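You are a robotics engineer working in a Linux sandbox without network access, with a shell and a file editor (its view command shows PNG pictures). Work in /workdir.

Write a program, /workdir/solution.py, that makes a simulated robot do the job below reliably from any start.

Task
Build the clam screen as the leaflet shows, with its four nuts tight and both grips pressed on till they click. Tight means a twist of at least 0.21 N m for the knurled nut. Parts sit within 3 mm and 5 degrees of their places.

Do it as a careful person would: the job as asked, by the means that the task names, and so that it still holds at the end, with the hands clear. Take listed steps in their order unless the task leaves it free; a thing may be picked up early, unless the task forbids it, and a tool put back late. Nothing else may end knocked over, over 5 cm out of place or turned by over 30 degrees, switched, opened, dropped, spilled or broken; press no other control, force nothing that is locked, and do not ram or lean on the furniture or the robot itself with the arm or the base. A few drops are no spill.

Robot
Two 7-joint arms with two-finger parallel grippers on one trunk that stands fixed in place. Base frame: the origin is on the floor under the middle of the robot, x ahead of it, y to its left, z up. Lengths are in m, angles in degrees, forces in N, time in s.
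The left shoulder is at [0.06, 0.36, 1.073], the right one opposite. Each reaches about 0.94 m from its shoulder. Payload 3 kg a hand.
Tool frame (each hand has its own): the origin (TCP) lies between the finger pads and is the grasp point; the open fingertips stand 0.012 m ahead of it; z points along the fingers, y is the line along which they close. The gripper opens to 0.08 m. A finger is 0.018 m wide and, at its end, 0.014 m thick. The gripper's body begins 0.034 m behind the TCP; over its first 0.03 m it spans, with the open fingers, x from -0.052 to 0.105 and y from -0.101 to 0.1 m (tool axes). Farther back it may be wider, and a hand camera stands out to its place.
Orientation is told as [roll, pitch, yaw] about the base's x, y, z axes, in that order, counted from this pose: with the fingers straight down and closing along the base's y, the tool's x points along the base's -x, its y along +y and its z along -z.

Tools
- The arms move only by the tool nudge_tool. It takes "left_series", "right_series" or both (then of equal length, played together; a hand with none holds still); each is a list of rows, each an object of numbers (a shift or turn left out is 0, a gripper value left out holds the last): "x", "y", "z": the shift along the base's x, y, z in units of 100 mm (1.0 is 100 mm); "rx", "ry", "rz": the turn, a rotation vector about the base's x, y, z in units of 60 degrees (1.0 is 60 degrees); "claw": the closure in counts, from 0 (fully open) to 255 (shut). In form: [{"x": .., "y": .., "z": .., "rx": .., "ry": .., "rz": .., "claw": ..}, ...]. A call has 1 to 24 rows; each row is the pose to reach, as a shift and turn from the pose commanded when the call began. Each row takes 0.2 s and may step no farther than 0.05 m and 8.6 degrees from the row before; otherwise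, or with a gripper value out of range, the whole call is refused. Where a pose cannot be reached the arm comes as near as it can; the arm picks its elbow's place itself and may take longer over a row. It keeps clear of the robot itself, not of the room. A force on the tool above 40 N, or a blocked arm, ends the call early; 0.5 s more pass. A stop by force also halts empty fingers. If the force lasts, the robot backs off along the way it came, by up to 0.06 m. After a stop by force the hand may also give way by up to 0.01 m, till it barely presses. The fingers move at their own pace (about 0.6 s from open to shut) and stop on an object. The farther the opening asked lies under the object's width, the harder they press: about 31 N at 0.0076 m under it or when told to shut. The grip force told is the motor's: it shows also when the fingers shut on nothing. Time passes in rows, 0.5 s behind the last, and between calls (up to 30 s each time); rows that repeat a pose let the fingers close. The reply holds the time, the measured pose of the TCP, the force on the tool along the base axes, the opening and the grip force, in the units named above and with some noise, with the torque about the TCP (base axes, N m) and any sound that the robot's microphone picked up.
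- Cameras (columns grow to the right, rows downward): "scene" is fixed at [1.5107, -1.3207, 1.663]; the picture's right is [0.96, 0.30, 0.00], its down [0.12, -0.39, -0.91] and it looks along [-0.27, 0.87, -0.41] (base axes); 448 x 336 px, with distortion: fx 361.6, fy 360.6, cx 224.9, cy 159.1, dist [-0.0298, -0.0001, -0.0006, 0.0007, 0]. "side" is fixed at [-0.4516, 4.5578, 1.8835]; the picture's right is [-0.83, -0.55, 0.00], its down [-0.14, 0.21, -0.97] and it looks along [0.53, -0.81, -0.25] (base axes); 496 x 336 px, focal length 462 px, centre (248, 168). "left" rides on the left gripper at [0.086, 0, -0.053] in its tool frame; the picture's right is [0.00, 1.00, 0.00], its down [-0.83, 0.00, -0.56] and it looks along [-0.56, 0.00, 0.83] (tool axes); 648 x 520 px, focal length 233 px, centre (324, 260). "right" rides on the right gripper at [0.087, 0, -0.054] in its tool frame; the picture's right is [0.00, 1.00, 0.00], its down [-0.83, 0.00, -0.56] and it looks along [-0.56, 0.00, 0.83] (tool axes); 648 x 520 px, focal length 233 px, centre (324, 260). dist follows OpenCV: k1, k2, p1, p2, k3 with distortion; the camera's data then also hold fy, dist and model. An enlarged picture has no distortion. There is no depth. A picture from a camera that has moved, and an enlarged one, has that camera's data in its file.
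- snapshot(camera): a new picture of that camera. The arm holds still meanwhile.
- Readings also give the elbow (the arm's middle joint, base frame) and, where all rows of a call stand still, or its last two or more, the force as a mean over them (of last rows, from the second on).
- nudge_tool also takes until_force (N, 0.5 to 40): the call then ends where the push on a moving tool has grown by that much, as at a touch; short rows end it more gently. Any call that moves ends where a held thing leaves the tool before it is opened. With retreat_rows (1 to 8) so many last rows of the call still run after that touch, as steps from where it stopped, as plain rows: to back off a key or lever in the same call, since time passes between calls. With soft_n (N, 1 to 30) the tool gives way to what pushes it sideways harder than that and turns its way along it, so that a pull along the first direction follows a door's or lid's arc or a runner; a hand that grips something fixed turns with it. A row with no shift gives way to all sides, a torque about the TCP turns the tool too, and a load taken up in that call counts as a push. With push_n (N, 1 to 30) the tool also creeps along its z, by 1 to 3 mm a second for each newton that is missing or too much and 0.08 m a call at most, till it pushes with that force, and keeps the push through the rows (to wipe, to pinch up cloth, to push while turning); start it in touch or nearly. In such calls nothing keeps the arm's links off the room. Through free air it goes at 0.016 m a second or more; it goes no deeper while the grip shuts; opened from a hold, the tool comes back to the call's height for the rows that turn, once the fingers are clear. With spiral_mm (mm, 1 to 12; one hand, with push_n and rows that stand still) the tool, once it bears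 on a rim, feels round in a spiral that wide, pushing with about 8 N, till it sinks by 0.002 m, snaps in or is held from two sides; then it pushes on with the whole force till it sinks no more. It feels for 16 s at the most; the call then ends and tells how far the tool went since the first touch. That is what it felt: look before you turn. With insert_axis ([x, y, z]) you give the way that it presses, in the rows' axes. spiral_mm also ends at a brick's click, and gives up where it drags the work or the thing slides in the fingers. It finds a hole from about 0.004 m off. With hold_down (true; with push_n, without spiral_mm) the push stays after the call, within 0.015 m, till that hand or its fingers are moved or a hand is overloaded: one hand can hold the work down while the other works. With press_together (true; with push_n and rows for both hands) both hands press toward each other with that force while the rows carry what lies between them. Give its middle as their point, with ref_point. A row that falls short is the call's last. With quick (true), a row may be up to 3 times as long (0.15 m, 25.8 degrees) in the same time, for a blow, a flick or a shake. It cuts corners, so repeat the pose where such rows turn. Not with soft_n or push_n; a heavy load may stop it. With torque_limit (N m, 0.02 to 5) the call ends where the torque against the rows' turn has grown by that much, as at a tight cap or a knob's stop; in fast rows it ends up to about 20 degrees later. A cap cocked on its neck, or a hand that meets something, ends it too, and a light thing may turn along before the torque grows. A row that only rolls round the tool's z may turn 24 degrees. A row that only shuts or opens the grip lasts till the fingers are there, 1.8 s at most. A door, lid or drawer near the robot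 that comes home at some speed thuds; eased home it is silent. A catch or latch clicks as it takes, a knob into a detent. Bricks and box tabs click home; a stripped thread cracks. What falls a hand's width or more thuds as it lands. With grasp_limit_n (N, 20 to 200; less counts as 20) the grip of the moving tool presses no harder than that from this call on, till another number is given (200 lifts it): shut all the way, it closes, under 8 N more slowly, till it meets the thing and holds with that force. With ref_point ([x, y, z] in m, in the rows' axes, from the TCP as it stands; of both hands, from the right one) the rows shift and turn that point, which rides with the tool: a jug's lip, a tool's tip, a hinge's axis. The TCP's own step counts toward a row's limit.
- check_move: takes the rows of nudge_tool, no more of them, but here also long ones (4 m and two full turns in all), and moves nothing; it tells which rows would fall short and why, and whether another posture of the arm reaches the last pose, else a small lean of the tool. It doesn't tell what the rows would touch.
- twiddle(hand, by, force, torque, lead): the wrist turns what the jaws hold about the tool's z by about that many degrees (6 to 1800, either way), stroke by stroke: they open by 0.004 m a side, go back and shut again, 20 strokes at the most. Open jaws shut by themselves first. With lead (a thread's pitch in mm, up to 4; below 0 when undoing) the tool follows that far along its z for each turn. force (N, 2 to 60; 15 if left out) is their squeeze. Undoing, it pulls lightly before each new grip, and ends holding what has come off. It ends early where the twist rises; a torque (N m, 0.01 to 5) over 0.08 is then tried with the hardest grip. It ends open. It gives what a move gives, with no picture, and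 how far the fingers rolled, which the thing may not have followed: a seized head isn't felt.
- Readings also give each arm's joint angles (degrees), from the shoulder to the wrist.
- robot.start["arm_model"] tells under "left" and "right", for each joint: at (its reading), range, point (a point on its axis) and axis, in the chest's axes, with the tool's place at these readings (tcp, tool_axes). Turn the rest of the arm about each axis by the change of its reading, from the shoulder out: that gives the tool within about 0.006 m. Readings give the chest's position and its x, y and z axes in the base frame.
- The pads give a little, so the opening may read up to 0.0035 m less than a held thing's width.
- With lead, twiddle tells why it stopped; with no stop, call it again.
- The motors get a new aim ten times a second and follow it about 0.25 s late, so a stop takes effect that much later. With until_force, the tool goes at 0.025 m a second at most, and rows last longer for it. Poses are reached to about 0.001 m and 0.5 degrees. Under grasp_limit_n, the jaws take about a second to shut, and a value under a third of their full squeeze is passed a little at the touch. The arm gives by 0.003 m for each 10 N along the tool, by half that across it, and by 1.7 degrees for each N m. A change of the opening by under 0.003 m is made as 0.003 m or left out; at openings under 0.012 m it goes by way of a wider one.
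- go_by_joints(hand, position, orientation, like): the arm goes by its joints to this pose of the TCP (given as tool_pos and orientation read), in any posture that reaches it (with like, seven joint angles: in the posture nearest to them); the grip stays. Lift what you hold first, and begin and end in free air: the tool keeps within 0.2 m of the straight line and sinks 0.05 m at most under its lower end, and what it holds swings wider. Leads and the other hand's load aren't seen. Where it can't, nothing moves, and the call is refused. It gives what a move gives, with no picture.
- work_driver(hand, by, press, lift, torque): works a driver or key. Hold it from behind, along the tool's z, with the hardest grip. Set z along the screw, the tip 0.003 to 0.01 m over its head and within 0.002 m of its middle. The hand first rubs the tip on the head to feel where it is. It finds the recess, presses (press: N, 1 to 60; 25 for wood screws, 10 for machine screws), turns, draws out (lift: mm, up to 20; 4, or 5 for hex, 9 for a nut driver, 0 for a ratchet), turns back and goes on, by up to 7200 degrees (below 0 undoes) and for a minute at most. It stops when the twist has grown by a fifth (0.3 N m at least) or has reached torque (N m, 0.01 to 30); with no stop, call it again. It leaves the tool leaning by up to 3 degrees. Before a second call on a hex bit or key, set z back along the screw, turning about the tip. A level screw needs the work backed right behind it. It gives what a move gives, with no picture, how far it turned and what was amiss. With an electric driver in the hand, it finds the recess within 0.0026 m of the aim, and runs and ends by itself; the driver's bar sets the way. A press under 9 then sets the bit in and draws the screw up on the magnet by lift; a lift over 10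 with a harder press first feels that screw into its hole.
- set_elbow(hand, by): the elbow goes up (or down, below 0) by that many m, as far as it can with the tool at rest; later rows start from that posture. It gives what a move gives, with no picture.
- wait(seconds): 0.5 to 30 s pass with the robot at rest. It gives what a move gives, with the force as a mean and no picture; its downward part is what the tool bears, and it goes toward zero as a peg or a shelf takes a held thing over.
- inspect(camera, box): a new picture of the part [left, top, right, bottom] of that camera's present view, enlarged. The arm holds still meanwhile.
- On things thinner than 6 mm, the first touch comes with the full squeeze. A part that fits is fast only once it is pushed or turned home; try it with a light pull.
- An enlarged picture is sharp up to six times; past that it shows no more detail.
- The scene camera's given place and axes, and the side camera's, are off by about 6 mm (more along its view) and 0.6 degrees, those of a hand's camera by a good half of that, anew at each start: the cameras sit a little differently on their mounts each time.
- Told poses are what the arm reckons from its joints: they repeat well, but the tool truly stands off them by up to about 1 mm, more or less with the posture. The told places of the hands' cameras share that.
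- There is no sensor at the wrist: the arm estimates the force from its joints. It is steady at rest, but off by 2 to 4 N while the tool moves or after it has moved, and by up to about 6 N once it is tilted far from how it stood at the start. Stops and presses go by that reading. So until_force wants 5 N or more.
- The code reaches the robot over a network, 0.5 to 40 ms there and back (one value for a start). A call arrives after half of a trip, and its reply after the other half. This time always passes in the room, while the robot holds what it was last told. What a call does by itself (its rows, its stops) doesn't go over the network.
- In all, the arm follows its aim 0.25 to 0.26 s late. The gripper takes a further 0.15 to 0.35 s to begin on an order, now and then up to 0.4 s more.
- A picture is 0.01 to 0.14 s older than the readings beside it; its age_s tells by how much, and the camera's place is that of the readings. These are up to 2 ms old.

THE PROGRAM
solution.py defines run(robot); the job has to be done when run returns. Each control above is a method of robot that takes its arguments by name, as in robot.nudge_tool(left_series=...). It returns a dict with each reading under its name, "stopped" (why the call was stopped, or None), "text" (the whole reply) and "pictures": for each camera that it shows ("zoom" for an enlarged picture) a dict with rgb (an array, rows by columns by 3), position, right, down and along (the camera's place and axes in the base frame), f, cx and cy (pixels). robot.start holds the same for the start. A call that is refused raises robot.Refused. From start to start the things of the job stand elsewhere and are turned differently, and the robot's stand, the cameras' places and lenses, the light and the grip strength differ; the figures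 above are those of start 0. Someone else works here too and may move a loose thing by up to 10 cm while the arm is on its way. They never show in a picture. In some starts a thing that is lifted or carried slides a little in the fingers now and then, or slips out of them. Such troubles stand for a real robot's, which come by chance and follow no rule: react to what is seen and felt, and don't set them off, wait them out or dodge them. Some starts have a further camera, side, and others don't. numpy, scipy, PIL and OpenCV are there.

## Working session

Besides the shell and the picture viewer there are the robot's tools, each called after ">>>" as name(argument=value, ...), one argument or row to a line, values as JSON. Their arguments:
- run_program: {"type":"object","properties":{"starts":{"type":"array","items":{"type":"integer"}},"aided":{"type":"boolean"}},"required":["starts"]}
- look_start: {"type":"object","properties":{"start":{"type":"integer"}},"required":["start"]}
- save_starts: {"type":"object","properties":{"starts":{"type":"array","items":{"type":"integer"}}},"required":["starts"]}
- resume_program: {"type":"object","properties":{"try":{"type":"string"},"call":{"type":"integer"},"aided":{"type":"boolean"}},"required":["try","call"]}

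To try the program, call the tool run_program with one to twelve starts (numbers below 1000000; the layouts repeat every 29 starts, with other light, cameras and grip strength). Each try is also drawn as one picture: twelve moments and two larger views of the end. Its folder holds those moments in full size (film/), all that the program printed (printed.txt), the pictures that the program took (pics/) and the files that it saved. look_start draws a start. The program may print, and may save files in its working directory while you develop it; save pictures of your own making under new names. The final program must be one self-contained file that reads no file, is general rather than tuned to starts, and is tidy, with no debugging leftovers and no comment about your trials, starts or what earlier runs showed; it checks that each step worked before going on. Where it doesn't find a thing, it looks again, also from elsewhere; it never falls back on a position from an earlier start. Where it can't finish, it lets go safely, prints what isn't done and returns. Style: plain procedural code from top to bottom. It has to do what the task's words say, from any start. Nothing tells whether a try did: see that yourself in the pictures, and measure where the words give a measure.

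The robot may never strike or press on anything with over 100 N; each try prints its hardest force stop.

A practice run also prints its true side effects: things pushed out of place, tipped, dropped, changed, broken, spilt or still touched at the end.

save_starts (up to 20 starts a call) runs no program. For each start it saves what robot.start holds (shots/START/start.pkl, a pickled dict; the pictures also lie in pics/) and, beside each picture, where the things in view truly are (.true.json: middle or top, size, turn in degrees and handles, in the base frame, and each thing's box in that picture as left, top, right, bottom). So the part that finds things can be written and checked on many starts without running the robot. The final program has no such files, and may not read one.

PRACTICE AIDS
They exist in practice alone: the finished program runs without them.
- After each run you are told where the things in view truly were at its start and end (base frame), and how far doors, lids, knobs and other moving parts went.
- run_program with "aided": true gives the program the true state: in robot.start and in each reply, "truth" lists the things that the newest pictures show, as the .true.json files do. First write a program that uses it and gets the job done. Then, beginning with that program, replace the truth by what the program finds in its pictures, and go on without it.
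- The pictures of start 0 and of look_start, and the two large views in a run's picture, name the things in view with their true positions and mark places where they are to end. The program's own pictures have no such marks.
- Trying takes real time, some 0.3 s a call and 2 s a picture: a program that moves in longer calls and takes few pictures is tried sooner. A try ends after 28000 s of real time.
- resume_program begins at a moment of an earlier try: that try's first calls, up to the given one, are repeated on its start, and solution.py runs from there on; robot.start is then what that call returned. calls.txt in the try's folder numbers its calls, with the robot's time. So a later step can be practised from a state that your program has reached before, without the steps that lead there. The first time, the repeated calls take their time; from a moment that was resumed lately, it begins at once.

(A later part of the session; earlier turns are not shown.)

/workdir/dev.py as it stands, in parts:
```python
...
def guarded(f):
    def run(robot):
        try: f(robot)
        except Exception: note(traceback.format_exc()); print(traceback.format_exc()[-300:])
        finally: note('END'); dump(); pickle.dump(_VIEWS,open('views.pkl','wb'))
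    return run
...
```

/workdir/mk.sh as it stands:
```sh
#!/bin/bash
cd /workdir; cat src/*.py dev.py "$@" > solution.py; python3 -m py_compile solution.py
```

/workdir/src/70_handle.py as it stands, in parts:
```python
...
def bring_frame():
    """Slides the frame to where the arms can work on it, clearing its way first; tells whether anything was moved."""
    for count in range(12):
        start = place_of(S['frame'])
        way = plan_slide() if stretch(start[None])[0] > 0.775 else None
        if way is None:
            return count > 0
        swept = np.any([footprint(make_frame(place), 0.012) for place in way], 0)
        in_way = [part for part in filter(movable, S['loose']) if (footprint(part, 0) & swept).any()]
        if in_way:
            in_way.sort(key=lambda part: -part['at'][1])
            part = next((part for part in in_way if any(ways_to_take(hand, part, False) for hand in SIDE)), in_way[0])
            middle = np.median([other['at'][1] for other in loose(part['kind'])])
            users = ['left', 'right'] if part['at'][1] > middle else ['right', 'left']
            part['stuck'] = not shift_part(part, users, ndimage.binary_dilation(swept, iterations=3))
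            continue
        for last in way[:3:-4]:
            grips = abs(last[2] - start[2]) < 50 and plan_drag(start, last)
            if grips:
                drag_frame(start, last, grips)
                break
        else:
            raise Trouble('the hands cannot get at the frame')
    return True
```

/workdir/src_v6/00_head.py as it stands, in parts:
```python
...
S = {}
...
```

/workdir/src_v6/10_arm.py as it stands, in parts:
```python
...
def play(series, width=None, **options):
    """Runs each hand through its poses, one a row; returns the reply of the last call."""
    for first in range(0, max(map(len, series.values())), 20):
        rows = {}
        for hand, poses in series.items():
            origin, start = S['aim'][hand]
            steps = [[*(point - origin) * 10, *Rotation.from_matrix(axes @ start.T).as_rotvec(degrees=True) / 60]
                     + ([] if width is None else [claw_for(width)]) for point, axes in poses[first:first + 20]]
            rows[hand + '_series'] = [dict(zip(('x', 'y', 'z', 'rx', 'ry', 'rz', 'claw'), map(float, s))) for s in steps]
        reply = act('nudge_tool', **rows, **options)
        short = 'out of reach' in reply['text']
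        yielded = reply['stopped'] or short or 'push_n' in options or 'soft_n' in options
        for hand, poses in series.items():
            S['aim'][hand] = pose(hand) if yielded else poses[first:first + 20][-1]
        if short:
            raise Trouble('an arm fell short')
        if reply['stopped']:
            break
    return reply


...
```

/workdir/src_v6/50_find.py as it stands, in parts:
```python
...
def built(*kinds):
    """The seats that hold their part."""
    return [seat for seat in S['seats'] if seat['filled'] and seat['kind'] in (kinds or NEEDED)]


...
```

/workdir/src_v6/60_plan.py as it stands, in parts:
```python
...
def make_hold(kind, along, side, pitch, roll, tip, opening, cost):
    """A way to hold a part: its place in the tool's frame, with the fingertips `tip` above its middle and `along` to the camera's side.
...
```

>>> run_program(
  starts=[14,21,16],
  aided=true,
)

```text
start 14: the program ran to its end; ended at 208 s after 115 calls; force stops 0; side effects: none; picture: runs/033_start14/film.png
truly, at the start (base frame, m): screen frame middle [0.775, -0.024, 0.749], turned -90.0 degrees; notched strip middle [0.744, 0.163, 0.74], turned -1.0 degrees; clamp strip middle [0.744, 0.217, 0.736], turned -1.0 degrees; notched strip middle [0.745, 0.271, 0.74], turned -1.0 degrees; clamp strip middle [0.717, 0.41, 0.724], turned -167.0 degrees; screen bar middle [0.659, -0.383, 0.738], turned 2.0 degrees; screen bar middle [0.702, -0.382, 0.738], turned 2.0 degrees; screen bar middle [0.745, -0.38, 0.738], turned 2.0 degrees; screen bar middle [0.788, -0.378, 0.738], turned 2.0 degrees; screen bar middle [0.831, -0.376, 0.738], turned 2.0 degrees; screen bar middle [0.874, -0.374, 0.738], turned 2.0 degrees;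 screen bar middle [0.918, -0.372, 0.738], turned -178.0 degrees; hand grip middle [0.624, -0.039, 0.732], turned -70.0 degrees; hand grip middle [0.579, -0.29, 0.732], turned 30.0 degrees; knurled nut middle [0.58, 0.029, 0.729], turned 22.0 degrees; knurled nut middle [0.561, 0.11, 0.729], turned 127.0 degrees
truly, at the end (base frame, m): screen frame middle [0.775, -0.024, 0.749], turned -90.0 degrees; notched strip middle [0.753, 0.164, 0.74], turned 1.0 degrees; clamp strip middle [0.753, 0.218, 0.736], turned 1.0 degrees; notched strip middle [0.755, 0.271, 0.74], turned 1.0 degrees; clamp strip middle [0.672, 0.429, 0.724], turned -166.0 degrees; screen bar middle [0.658, -0.355, 0.737], turned 4.0 degrees; screen bar middle [0.702, -0.381, 0.738], turned 2.0 degrees; screen bar middle [0.745, -0.38, 0.738], turned 2.0 degrees; screen bar middle [0.788, -0.378, 0.738], turned 2.0 degrees; screen bar middle [0.831, -0.376, 0.738], turned 2.0 degrees; screen bar middle [0.874, -0.374, 0.738], turned 2.0 degrees; screen bar middle [0.918, -0.372, 0.738], turned -178.0 degrees; hand grip middle [0.624, -0.039, 0.732], turned -70.0 degrees; hand grip middle [0.595, -0.279, 0.732], turned 117.0 degrees; knurled nut middle [0.58, 0.029, 0.729], turned 22.0 degrees; knurled nut middle [0.577, 0.11, 0.729], turned 127.0 degrees

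start 21: the program ran to its end; ended at 206 s after 112 calls; force stops 0; side effects: none; picture: runs/033_start21/film.png
truly, at the start (base frame, m): screen frame middle [0.77, -0.05, 0.749], turned -90.0 degrees; notched strip middle [0.762, 0.168, 0.74], turned -12.0 degrees; clamp strip middle [0.773, 0.221, 0.736], turned -12.0 degrees; notched strip middle [0.785, 0.274, 0.74], turned -12.0 degrees; clamp strip middle [0.684, 0.419, 0.724], turned 5.0 degrees; screen bar middle [0.637, -0.394, 0.738], turned 2.0 degrees; screen bar middle [0.68, -0.393, 0.738], turned 2.0 degrees; screen bar middle [0.723, -0.392, 0.738], turned 2.0 degrees; screen bar middle [0.766, -0.39, 0.738], turned 2.0 degrees; screen bar middle [0.809, -0.389, 0.738], turned 2.0 degrees; screen bar middle [0.852, -0.388, 0.738], turned 2.0 degrees; screen bar middle [0.896, -0.386, 0.738], turned -178.0 degrees; hand grip middle [0.584, 0.031, 0.732], turned 5.0 degrees; hand grip middle [0.827, -0.251, 0.732], turned -14.0 degrees; knurled nut middle [0.573, 0.194, 0.729], turned -178.0 degrees; knurled nut middle [0.552, 0.083, 0.729], turned -96.0 degrees
truly, at the end (base frame, m): screen frame middle [0.77, -0.05, 0.749], turned -90.0 degrees; notched strip middle [0.769, 0.164, 0.74], turned -15.0 degrees; clamp strip middle [0.779, 0.217, 0.736], turned -14.0 degrees; notched strip middle [0.792, 0.269, 0.74], turned -15.0 degrees; clamp strip middle [0.642, 0.445, 0.724], turned 7.0 degrees; screen bar middle [0.638, -0.378, 0.738], turned 2.0 degrees; screen bar middle [0.68, -0.393, 0.738], turned 2.0 degrees; screen bar middle [0.723, -0.392, 0.738], turned 2.0 degrees; screen bar middle [0.766, -0.39, 0.738], turned 2.0 degrees; screen bar middle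 [0.809, -0.389, 0.738], turned 2.0 degrees; screen bar middle [0.852, -0.388, 0.738], turned 2.0 degrees; screen bar middle [0.896, -0.386, 0.738], turned -178.0 degrees; hand grip middle [0.602, 0.041, 0.732], turned 92.0 degrees; hand grip middle [0.827, -0.251, 0.732], turned -14.0 degrees; knurled nut middle [0.571, 0.194, 0.729], turned -175.0 degrees; knurled nut middle [0.566, 0.082, 0.729], turned -96.0 degrees

start 16: the program ran to its end; ended at 206 s after 115 calls; force stops 0; side effects: none; picture: runs/033_start16/film.png
truly, at the start (base frame, m): screen frame middle [0.79, 0.005, 0.749], turned -94.0 degrees; notched strip middle [0.7, 0.214, 0.74], turned -1.0 degrees; clamp strip middle [0.692, 0.494, 0.724], turned -170.0 degrees; notched strip middle [0.68, 0.295, 0.74], turned -14.0 degrees; clamp strip middle [0.703, 0.376, 0.736], turned -1.0 degrees; screen bar middle [0.618, -0.277, 0.738], turned -6.0 degrees; screen bar middle [0.661, -0.282, 0.738], turned -6.0 degrees; screen bar middle [0.704, -0.286, 0.738], turned -6.0 degrees; screen bar middle [0.747, -0.291, 0.738], turned -6.0 degrees; screen bar middle [0.789, -0.295, 0.738], turned -6.0 degrees; screen bar middle [0.832, -0.3, 0.738], turned -6.0 degrees; screen bar middle [0.876, -0.304, 0.738], turned 174.0 degrees; hand grip middle [0.545, -0.135, 0.732], turned 78.0 degrees; hand grip middle [0.614, -0.126, 0.732], turned -19.0 degrees; knurled nut middle [0.621, 0.125, 0.729], turned -178.0 degrees; knurled nut middle [0.635, -0.052, 0.729], turned -179.0 degrees
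truly, at the end (base frame, m): screen frame middle [0.79, 0.005, 0.749], turned -94.0 degrees; notched strip middle [0.714, 0.211, 0.74], turned -1.0 degrees; clamp strip middle [0.649, 0.516, 0.724], turned -167.0 degrees; notched strip middle [0.678, 0.294, 0.736], turned -15.0 degrees; clamp strip middle [0.716, 0.373, 0.736], turned -1.0 degrees; screen bar middle [0.617, -0.305, 0.738], turned -10.0 degrees; screen bar middle [0.661, -0.282, 0.738], turned -6.0 degrees; screen bar middle [0.704, -0.286, 0.738], turned -6.0 degrees; screen bar middle [0.747, -0.291, 0.738], turned -6.0 degrees; screen bar middle [0.789, -0.295, 0.738], turned -6.0 degrees; screen bar middle [0.832, -0.3, 0.738], turned -6.0 degrees; screen bar middle [0.876, -0.304, 0.738], turned 174.0 degrees; hand grip middle [0.551, -0.116, 0.732], turned 160.0 degrees; hand grip middle [0.614, -0.126, 0.732], turned -19.0 degrees; knurled nut middle [0.621, 0.125, 0.729], turned -178.0 degrees; knurled nut middle [0.635, -0.052, 0.729], turned -179.0 degrees
```

```bash
cd /workdir; grep -h "PD\|unreach\|Error\|Trouble\|END" runs/033*/log.txt | cut -c1-200
```

```text
[20 c49 95s] PD red z0.724 want [-0.039 -0.009] got [-0.039 -0.009  0.     0.   ] push 6 dz 0.9 0.7 [ 3.  -0.5  4.5] None
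[22 c59 111s] PD red z0.724 want [-0.007  0.029] got [-0.006  0.028  0.     1.   ] push 6 dz 1.0 0.9 [ 1.1 -1.8  7.4] None
[24 c69 128s] PD blue z0.740 want [-0.04  0.  ] got [-0.027  0.001  0.     2.   ] push 6 dz -0.2 -0.2 [ 3.5 -0.8  5.5] None
[26 c79 144s] PD blue z0.740 want [ 0.04 -0.  ] got [ 0.037 -0.001  0.     0.   ] push 12 dz 0.0 -0.1 [ 0.3  1.9 11.6] None
[28 c90 164s] PD bar z0.738 want [-0.001  0.03 ] got [-0.001  0.028 -0.001  2.   ] push 6 dz 0.2 -1.1 [-1.7 -4.2  7.6] None
[30 c100 181s] PD grip z0.732 want [0.017 0.01 ] got [ 0.016  0.011  0.    87.   ] push 6 dz -1.2 -2.3 [-1.3 -2.   5.3] None
[32 c111 201s] PD nut z0.729 want [0.015 0.   ] got [0.016 0.    0.    0.   ] push 6 dz 0.4 0.4 [-2.5 -1.   5.9] None
[32 c115 208s] END
[20 c49 99s] PD red z0.724 want [-0.039 -0.007] got [-0.038 -0.007  0.     0.   ] push 6 dz 1.0 0.7 [-0.8  1.4  7.5] None
[22 c59 115s] PD red z0.724 want [-0.005  0.03 ] got [-0.005  0.029  0.     3.   ] push 6 dz 1.2 0.8 [ 1.1 -0.8  4.6] None
[24 c69 131s] PD blue z0.740 want [-0.039  0.01 ] got [-0.04   0.009 -0.003  0.   ] push 6 dz 0.3 -0.1 [1.9 0.4 5.4] None
[26 c79 147s] PD blue z0.740 want [ 0.039 -0.01 ] got [ 0.038 -0.01  -0.001 -1.   ] push 12 dz 0.8 -0.8 [-4.5  1.2 13.4] None
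[28 c91 168s] PD bar z0.740 want [-0.003 -0.03 ] got [-0.001 -0.028  0.    -4.   ] push 6 dz -2.7 -3.8 [-0.6  1.6  6.7] None
[30 c101 185s] PD grip z0.732 want [0.004 0.02 ] got [ 0.006  0.019  0.    82.   ] push 6 dz -1.4 -2.4 [ 0.7 -0.7  5.1] None
[32 c111 200s] PD nut z0.729 want [ 0.015 -0.   ] got [0. 0. 0. 0.] push 6 dz 0.3 0.3 [-2.5 -0.1  5.3] None
[32 c115 206s] END
[19 c46 92s] PD red z0.724 want [-0.04  -0.004] got [-0.04  -0.004  0.     0.   ] push 6 dz 0.9 0.9 [2.9 1.3 6.2] None
[21 c56 107s] PD red z0.724 want [-0.003  0.03 ] got [-0.002  0.03   0.     2.   ] push 6 dz 0.9 0.6 [ 0.9 -1.5  5.7] None
[23 c66 125s] PD blue z0.741 want [-0.039  0.008] got [-0.033  0.004  0.    -3.   ] push 6 dz -0.6 -0.6 [ 2.3 -0.1  5.8] None
[25 c76 141s] PD blue z0.741 want [ 0.039 -0.008] got [ 0.04  -0.008  0.     0.   ] push 12 dz -0.5 -0.9 [-4.5  2.9 11.4] None
[27 c87 161s] PD bar z0.740 want [-0.001  0.03 ] got [0.001 0.016 0.    0.   ] push 6 dz -2.1 -2.2 [-0.1 -3.   7.7] None
[29 c98 181s] PD grip z0.733 want [0.02  0.002] got [ 0.018  0.01   0.    87.   ] push 6 dz -2.9 -3.7 [-0.3  0.5  6.1] None
[31 c108 199s] PD nut z0.729 want [0.015 0.   ] got [ 0.014 -0.001  0.     0.   ] push 6 dz 0.5 0.4 [-2.3  0.3  7. ] None
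[31 c112 206s] END
```

```bash
cd /workdir; cat > e9.py <<'EOF'
_hf=holds_for; _ALONG={'blue':[0.143,0.125],'red':[0.143,0.13],'bar':[0.06,-0.06,0.045,0.06,-0.045,0.06,0.03]}
def holds_for(kind,building):
    if kind not in _ALONG or not building: return _hf(kind,building)
    a=_ALONG[kind][len(built(kind))]
    if kind=='bar': rows=[(a,side,pitch,roll,-0.006,abs(pitch)/20+abs(roll)/15) for side in (0,180) for pitch in (-12,0,15) for roll in (-23,-18,-10,0,10,18,23)]
    else: rows=[(a,side,pitch,0,-0.006 if kind=='blue' else -0.003,abs(pitch)/25) for side in (0,180) for pitch in (-22,-15,-8,0,10,20,30,40)]
    return [make_hold(kind,*row[:5],o,row[5]) for row in rows for o in (0.014,0.007)]
_ms=make_seats
def make_seats(): return _ms()[:11]
_rn=run
def next_seat():
    if S['reading']['time_s']>1100: return None
    return next((seat for seat in S['seats'] if not (seat['filled'] and seat['fast'])), None)
run=guarded(run)
EOF
./mk.sh e9.py; grep -h "twists" runs/031*/log.txt /dev/null | head -0; for r in runs/031*; do echo -n "$r "; grep -m1 twists $r/log.txt | awk '{print $5}'; done | sort -k2 -n | head -4
```

```text
runs/031_start32 23.1
runs/031_start265 25.8
runs/031_start126 30.9
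runs/031_start48 31.5
```

>>> run_program(
  starts=[203,157,32,95],
  aided=true,
)

```text
start 203: the program ran to its end; ended at 400 s after 207 calls; force stops 0; side effects: cs comb0 is still touched; picture: runs/034_start203/film.png
truly, at the start (base frame, m): screen frame middle [0.874, -0.042, 0.749], turned 100.0 degrees; notched strip middle [0.786, 0.16, 0.74], turned -1.0 degrees; clamp strip middle [0.787, 0.214, 0.736], turned -1.0 degrees; notched strip middle [0.787, 0.268, 0.74], turned -1.0 degrees; clamp strip middle [0.78, 0.438, 0.724], turned -151.0 degrees; screen bar middle [0.65, -0.438, 0.738], turned 19.0 degrees; screen bar middle [0.691, -0.424, 0.738], turned 19.0 degrees; screen bar middle [0.732, -0.411, 0.738], turned 19.0 degrees; screen bar middle [0.773, -0.397, 0.738], turned 19.0 degrees; screen bar middle [0.814, -0.383, 0.738], turned 19.0 degrees; screen bar middle [0.854, -0.37, 0.738], turned 19.0 degrees; screen bar middle [0.896, -0.356, 0.738], turned -161.0 degrees; hand grip middle [0.683, 0.015, 0.732], turned 91.0 degrees; hand grip middle [0.581, -0.054, 0.732], turned 36.0 degrees; knurled nut middle [0.593, 0.175, 0.729], turned -103.0 degrees; knurled nut middle [0.621, 0.025, 0.729], turned -101.0 degrees
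truly, at the end (base frame, m): screen frame middle [0.675, -0.019, 0.749], turned 90.0 degrees; notched strip middle [0.793, 0.16, 0.817], turned -1.0 degrees; clamp strip middle [0.787, 0.214, 0.736], turned -1.0 degrees; notched strip middle [0.761, -0.019, 0.748], turned -90.0 degrees; clamp strip middle [0.78, 0.438, 0.724], turned -151.0 degrees; screen bar middle [0.65, -0.438, 0.738], turned 19.0 degrees; screen bar middle [0.691, -0.424, 0.738], turned 19.0 degrees; screen bar middle [0.732, -0.411, 0.738], turned 19.0 degrees; screen bar middle [0.773, -0.397, 0.738], turned 19.0 degrees; screen bar middle [0.814, -0.383, 0.738], turned 19.0 degrees; screen bar middle [0.854, -0.37, 0.738], turned 19.0 degrees; screen bar middle [0.896, -0.356, 0.738], turned -161.0 degrees; hand grip middle [0.677, 0.467, 0.732], turned -71.0 degrees; hand grip middle [0.725, -0.578, 0.732], turned 70.0 degrees; knurled nut middle [0.593, 0.175, 0.729], turned -103.0 degrees; knurled nut middle [0.616, 0.325, 0.729], turned 74.0 degrees
The hands are not clear yet: an arm fell short
The hands are not clear yet: an arm fell short
The hands are not clear yet: an arm fell short
Not in place or not fast: notched strip, bar, bar, bar, bar,

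start 157: the program ran to its end; ended at 950 s after 486 calls; force stops 0; side effects: none; picture: runs/034_start157/film.png
truly, at the start (base frame, m): screen frame middle [0.775, -0.081, 0.749], turned -86.0 degrees; notched strip middle [0.739, 0.133, 0.74], turned -7.0 degrees; clamp strip middle [0.745, 0.186, 0.736], turned -7.0 degrees; notched strip middle [0.752, 0.24, 0.74], turned -7.0 degrees; clamp strip middle [0.706, 0.373, 0.727], turned 143.0 degrees; screen bar middle [0.599, -0.429, 0.738], turned 3.0 degrees; screen bar middle [0.642, -0.427, 0.738], turned 3.0 degrees; screen bar middle [0.685, -0.425, 0.738], turned 3.0 degrees; screen bar middle [0.728, -0.422, 0.738], turned 3.0 degrees; screen bar middle [0.771, -0.42, 0.738], turned 3.0 degrees; screen bar middle [0.814, -0.418, 0.738], turned 3.0 degrees; screen bar middle [0.858, -0.416, 0.738], turned -177.0 degrees; hand grip middle [0.552, 0.074, 0.732], turned -72.0 degrees; hand grip middle [0.564, -0.016, 0.732], turned -155.0 degrees; knurled nut middle [0.63, -0.242, 0.729], turned 133.0 degrees; knurled nut middle [0.622, 0.064, 0.729], turned 67.0 degrees
truly, at the end (base frame, m): screen frame middle [0.631, -0.061, 0.749], turned -88.0 degrees; notched strip middle [0.546, -0.064, 0.748], turned -88.0 degrees; clamp strip middle [0.716, -0.058, 0.761], turned -88.0 degrees; notched strip middle [0.717, -0.058, 0.748], turned -88.0 degrees; clamp strip middle [0.546, -0.064, 0.76], turned -88.0 degrees; screen bar middle [0.636, -0.16, 0.752], turned -88.0 degrees; screen bar middle [0.633, -0.126, 0.752], turned -88.0 degrees; screen bar middle [0.632, -0.094, 0.752], turned -88.0 degrees; screen bar middle [0.63, -0.061, 0.752], turned 92.0 degrees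; screen bar middle [0.631, -0.027, 0.752], turned 92.0 degrees; screen bar middle [0.628, 0.005, 0.752], turned 92.0 degrees; screen bar middle [0.628, 0.038, 0.752], turned 92.0 degrees; hand grip middle [0.777, 0.419, 0.732], turned 10.0 degrees; hand grip middle [0.732, -0.585, 0.732], turned -25.0 degrees; knurled nut middle [0.629, -0.571, 0.729], turned -67.0 degrees; knurled nut middle [0.616, 0.368, 0.729], turned -63.0 degrees
The screen is built.

start 32: the program ran to its end; ended at 510 s after 216 calls; force stops 0; side effects: none; picture: runs/034_start32/film.png
truly, at the start (base frame, m): screen frame middle [0.816, -0.131, 0.749], turned -93.0 degrees; notched strip middle [0.799, 0.095, 0.74], turned 2.0 degrees; clamp strip middle [0.798, 0.149, 0.736], turned 2.0 degrees; notched strip middle [0.796, 0.203, 0.74], turned 2.0 degrees; clamp strip middle [0.794, 0.257, 0.736], turned 2.0 degrees; screen bar middle [0.628, -0.472, 0.738], turned 13.0 degrees; screen bar middle [0.67, -0.462, 0.738], turned 13.0 degrees; screen bar middle [0.712, -0.452, 0.738], turned 13.0 degrees; screen bar middle [0.754, -0.442, 0.738], turned 13.0 degrees; screen bar middle [0.796, -0.433, 0.738], turned 13.0 degrees; screen bar middle [0.838, -0.423, 0.738], turned 13.0 degrees; screen bar middle [0.881, -0.413, 0.738], turned -167.0 degrees; hand grip middle [0.608, 0.044, 0.732], turned -111.0 degrees; hand grip middle [0.641, -0.086, 0.732], turned 18.0 degrees; knurled nut middle [0.663, 0.034, 0.729], turned -132.0 degrees; knurled nut middle [0.605, 0.164, 0.729], turned -98.0 degrees
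truly, at the end (base frame, m): screen frame middle [0.671, -0.09, 0.749], turned -90.0 degrees; notched strip middle [0.799, 0.095, 0.74], turned 2.0 degrees; clamp strip middle [0.798, 0.149, 0.736], turned 2.0 degrees; notched strip middle [0.757, -0.089, 0.748], turned -90.0 degrees; clamp strip middle [0.794, 0.257, 0.736], turned 2.0 degrees; screen bar middle [0.628, -0.472, 0.738], turned 13.0 degrees; screen bar middle [0.67, -0.462, 0.738], turned 13.0 degrees; screen bar middle [0.712, -0.452, 0.738], turned 13.0 degrees; screen bar middle [0.754, -0.442, 0.738], turned 13.0 degrees; screen bar middle [0.796, -0.433, 0.738], turned 13.0 degrees; screen bar middle [0.838, -0.423, 0.738], turned 13.0 degrees; screen bar middle [0.881, -0.413, 0.738], turned -167.0 degrees; hand grip middle [0.733, 0.33, 0.732], turned -83.0 degrees; hand grip middle [0.677, -0.625, 0.732], turned 56.0 degrees; knurled nut middle [0.62, 0.306, 0.729], turned 88.0 degrees; knurled nut middle [0.605, 0.164, 0.729], turned -98.0 degrees
Not in place or not fast: notched strip, bar, bar, bar, bar,

start 95: the program ran to its end; ended at 912 s after 432 calls; force stops 0; side effects: none; picture: runs/034_start95/film.png
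truly, at the start (base frame, m): screen frame middle [0.779, 0.001, 0.749], turned -89.0 degrees; notched strip middle [0.738, 0.203, 0.74], turned 7.0 degrees; clamp strip middle [0.772, 0.266, 0.736], turned 3.0 degrees; notched strip middle [0.733, 0.443, 0.728], turned -5.0 degrees; clamp strip middle [0.866, 0.32, 0.736], turned 179.0 degrees; screen bar middle [0.677, -0.317, 0.738], turned 1.0 degrees; screen bar middle [0.72, -0.317, 0.738], turned 1.0 degrees; screen bar middle [0.763, -0.316, 0.738], turned 1.0 degrees; screen bar middle [0.806, -0.315, 0.738], turned 1.0 degrees; screen bar middle [0.849, -0.314, 0.738], turned 1.0 degrees; screen bar middle [0.892, -0.314, 0.738], turned 1.0 degrees; screen bar middle [0.936, -0.313, 0.738], turned -179.0 degrees; hand grip middle [0.536, -0.092, 0.732], turned -39.0 degrees; hand grip middle [0.581, -0.006, 0.732], turned -90.0 degrees; knurled nut middle [0.627, -0.037, 0.729], turned -1.0 degrees; knurled nut middle [0.611, 0.061, 0.729], turned 93.0 degrees
truly, at the end (base frame, m): screen frame middle [0.655, -0.03, 0.749], turned -82.0 degrees; notched strip middle [0.74, -0.018, 0.748], turned -82.0 degrees; clamp strip middle [0.772, 0.266, 0.736], turned 3.0 degrees; notched strip middle [0.571, -0.041, 0.748], turned -82.0 degrees; clamp strip middle [0.866, 0.32, 0.736], turned 179.0 degrees; screen bar middle [0.668, -0.128, 0.752], turned 98.0 degrees; screen bar middle [0.666, -0.095, 0.752], turned 98.0 degrees; screen bar middle [0.685, -0.059, 0.746], turned 49.0 degrees; screen bar middle [0.656, -0.03, 0.752], turned -82.0 degrees; screen bar middle [0.651, 0.003, 0.752], turned -82.0 degrees; screen bar middle [0.854, -0.282, 0.738], turned 8.0 degrees; screen bar middle [0.897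, -0.281, 0.738], turned 178.0 degrees; hand grip middle [0.703, -0.475, 0.732], turned 71.0 degrees; hand grip middle [0.727, 0.524, 0.732], turned 95.0 degrees; knurled nut middle [0.597, -0.26, 0.729], turned 142.0 degrees; knurled nut middle [0.574, 0.244, 0.729], turned -100.0 degrees
Not in place or not fast: bar, bar, clamp strip, clamp strip
```

```bash
cd /workdir; python3 lg.py 034 900 | sed 's/  */ /g; s/nudge_tool//g; s/ c[0-9]*>>/>>/g; s/the hands cannot get at/CANT/g; s/fill < bui[ld]*//g; s/|sh@[0-9]* /s/g'; for r in runs/034*; do echo $r; grep -h "carried\|down " $r/log.txt | awk '$4=="down"{print p, "down",$5} {p=$5" "$6" "$7" "$8}' | tr '\n' ';'; echo; done
```

```text
32 sssss|DRAG |Lbl@31 <<CANT a notched strip fill@37>> <<CANT a notched strip fill@41>> s<<CANT a notched strip fill@48>> <<CANT a notched strip fill@52>> <<CANT a notched strip fill@56>> <<CANT a notched strip fill@60>> END 510s
95 sssss|DRAG |Lbl@31 <<the fingers do not hold the notched strip ch@34>> |Lbl@38 |Lbl@44 |Rba@50 <<the fingers do not hold the bar check_hold <@52>> |Rba@56 drawn |Rba@61 |Rba@66 <<CANT a bar @71>> |Rba@75 <<CANT a bar @80>> <<CANT a bar @84>> |Rba@88 <<CANT a bar @93>> <<CANT a bar @97>> <<CANT a bar @101>> <<CANT a bar @105>> <<CANT a bar @109>> <<CANT a bar @113>> END 912s
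157 ssss! 6 (left hand): the held thing left th! <<stopped in row 6 (left hand): the held thing@25>> ss|DRAG |Lbl@37 |Lbl@43 |Rba@49 <<the fingers do not hold the bar check_hold <@51>> |Rba@55 <<CANT a bar @60>> <<CANT a bar @64>> <<CANT a bar @68>> <<CANT a bar @72>> s|Rba@79 |Rba@84 |Rba@89 |Rba@94 |Rba@99 |Rba@104 |Lre@109 ! 6 (left hand): the held thing left th! <<stopped in row 6 (left hand): the held thing@112>> |Lre@116 |Lre@122 END 950s
203 ssss|DRAG |Lbl@29 <<CANT a notched strip fill@35>> |Lbl@39 23.6 20.2 17.3 <<a notched strip does not go into its seat pu@48>> <<an arm fell short play < advance < move < se@48>> <<an arm fell short play < advance < carry < s@48>> <<an arm fell short play < advance < carry < s@48>> <<an arm fell short play < advance < carry < s@48>> END 400s
runs/034_start157
blue E-1,1,-2 y0 t0 down 1.0;blue E0,1,-4 y0 t1 down 1.0;bar E1,0,-1 y-6 t89 down 0.5;bar E-1,1,1 y0 t90 down -0.5;bar E-1,-0,1 y2 t90 down -1.1;bar E-0,0,1 y3 t89 down -0.8;bar E0,-0,0 y4 t89 down 0.0;bar E-1,-0,2 y4 t89 down -0.7;bar E-0,-0,-1 y0 t90 down 0.6;red E-0,1,-1 y0 t0 down 0.3;red E-1,0,0 y-0 t1 down -0.2;
runs/034_start203
blue E0,2,-2 y0 t0 down 1.2;blue E-1,3,25 y0 t0 down 23.6;blue E-0,5,35 y-0 t4 down 20.2;blue X w 0.0219 down 17.3;
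runs/034_start32
blue E-1,0,-2 y-0 t0 down 1.2;
runs/034_start95
blue E1,1,-1 y-0 t0 down 0.6;blue E1,1,-1 y-0 t0 down 1.8;bar E-1,0,1 y2 t90 down 0.3;bar E0,-0,0 y-1 t90 down 0.2;bar E22,3,0 y-2 t89 down 2.3;bar E0,1,-0 y1 t90 down 0.2;bar E1,0,-0 y-1 t90 down 0.5;
```

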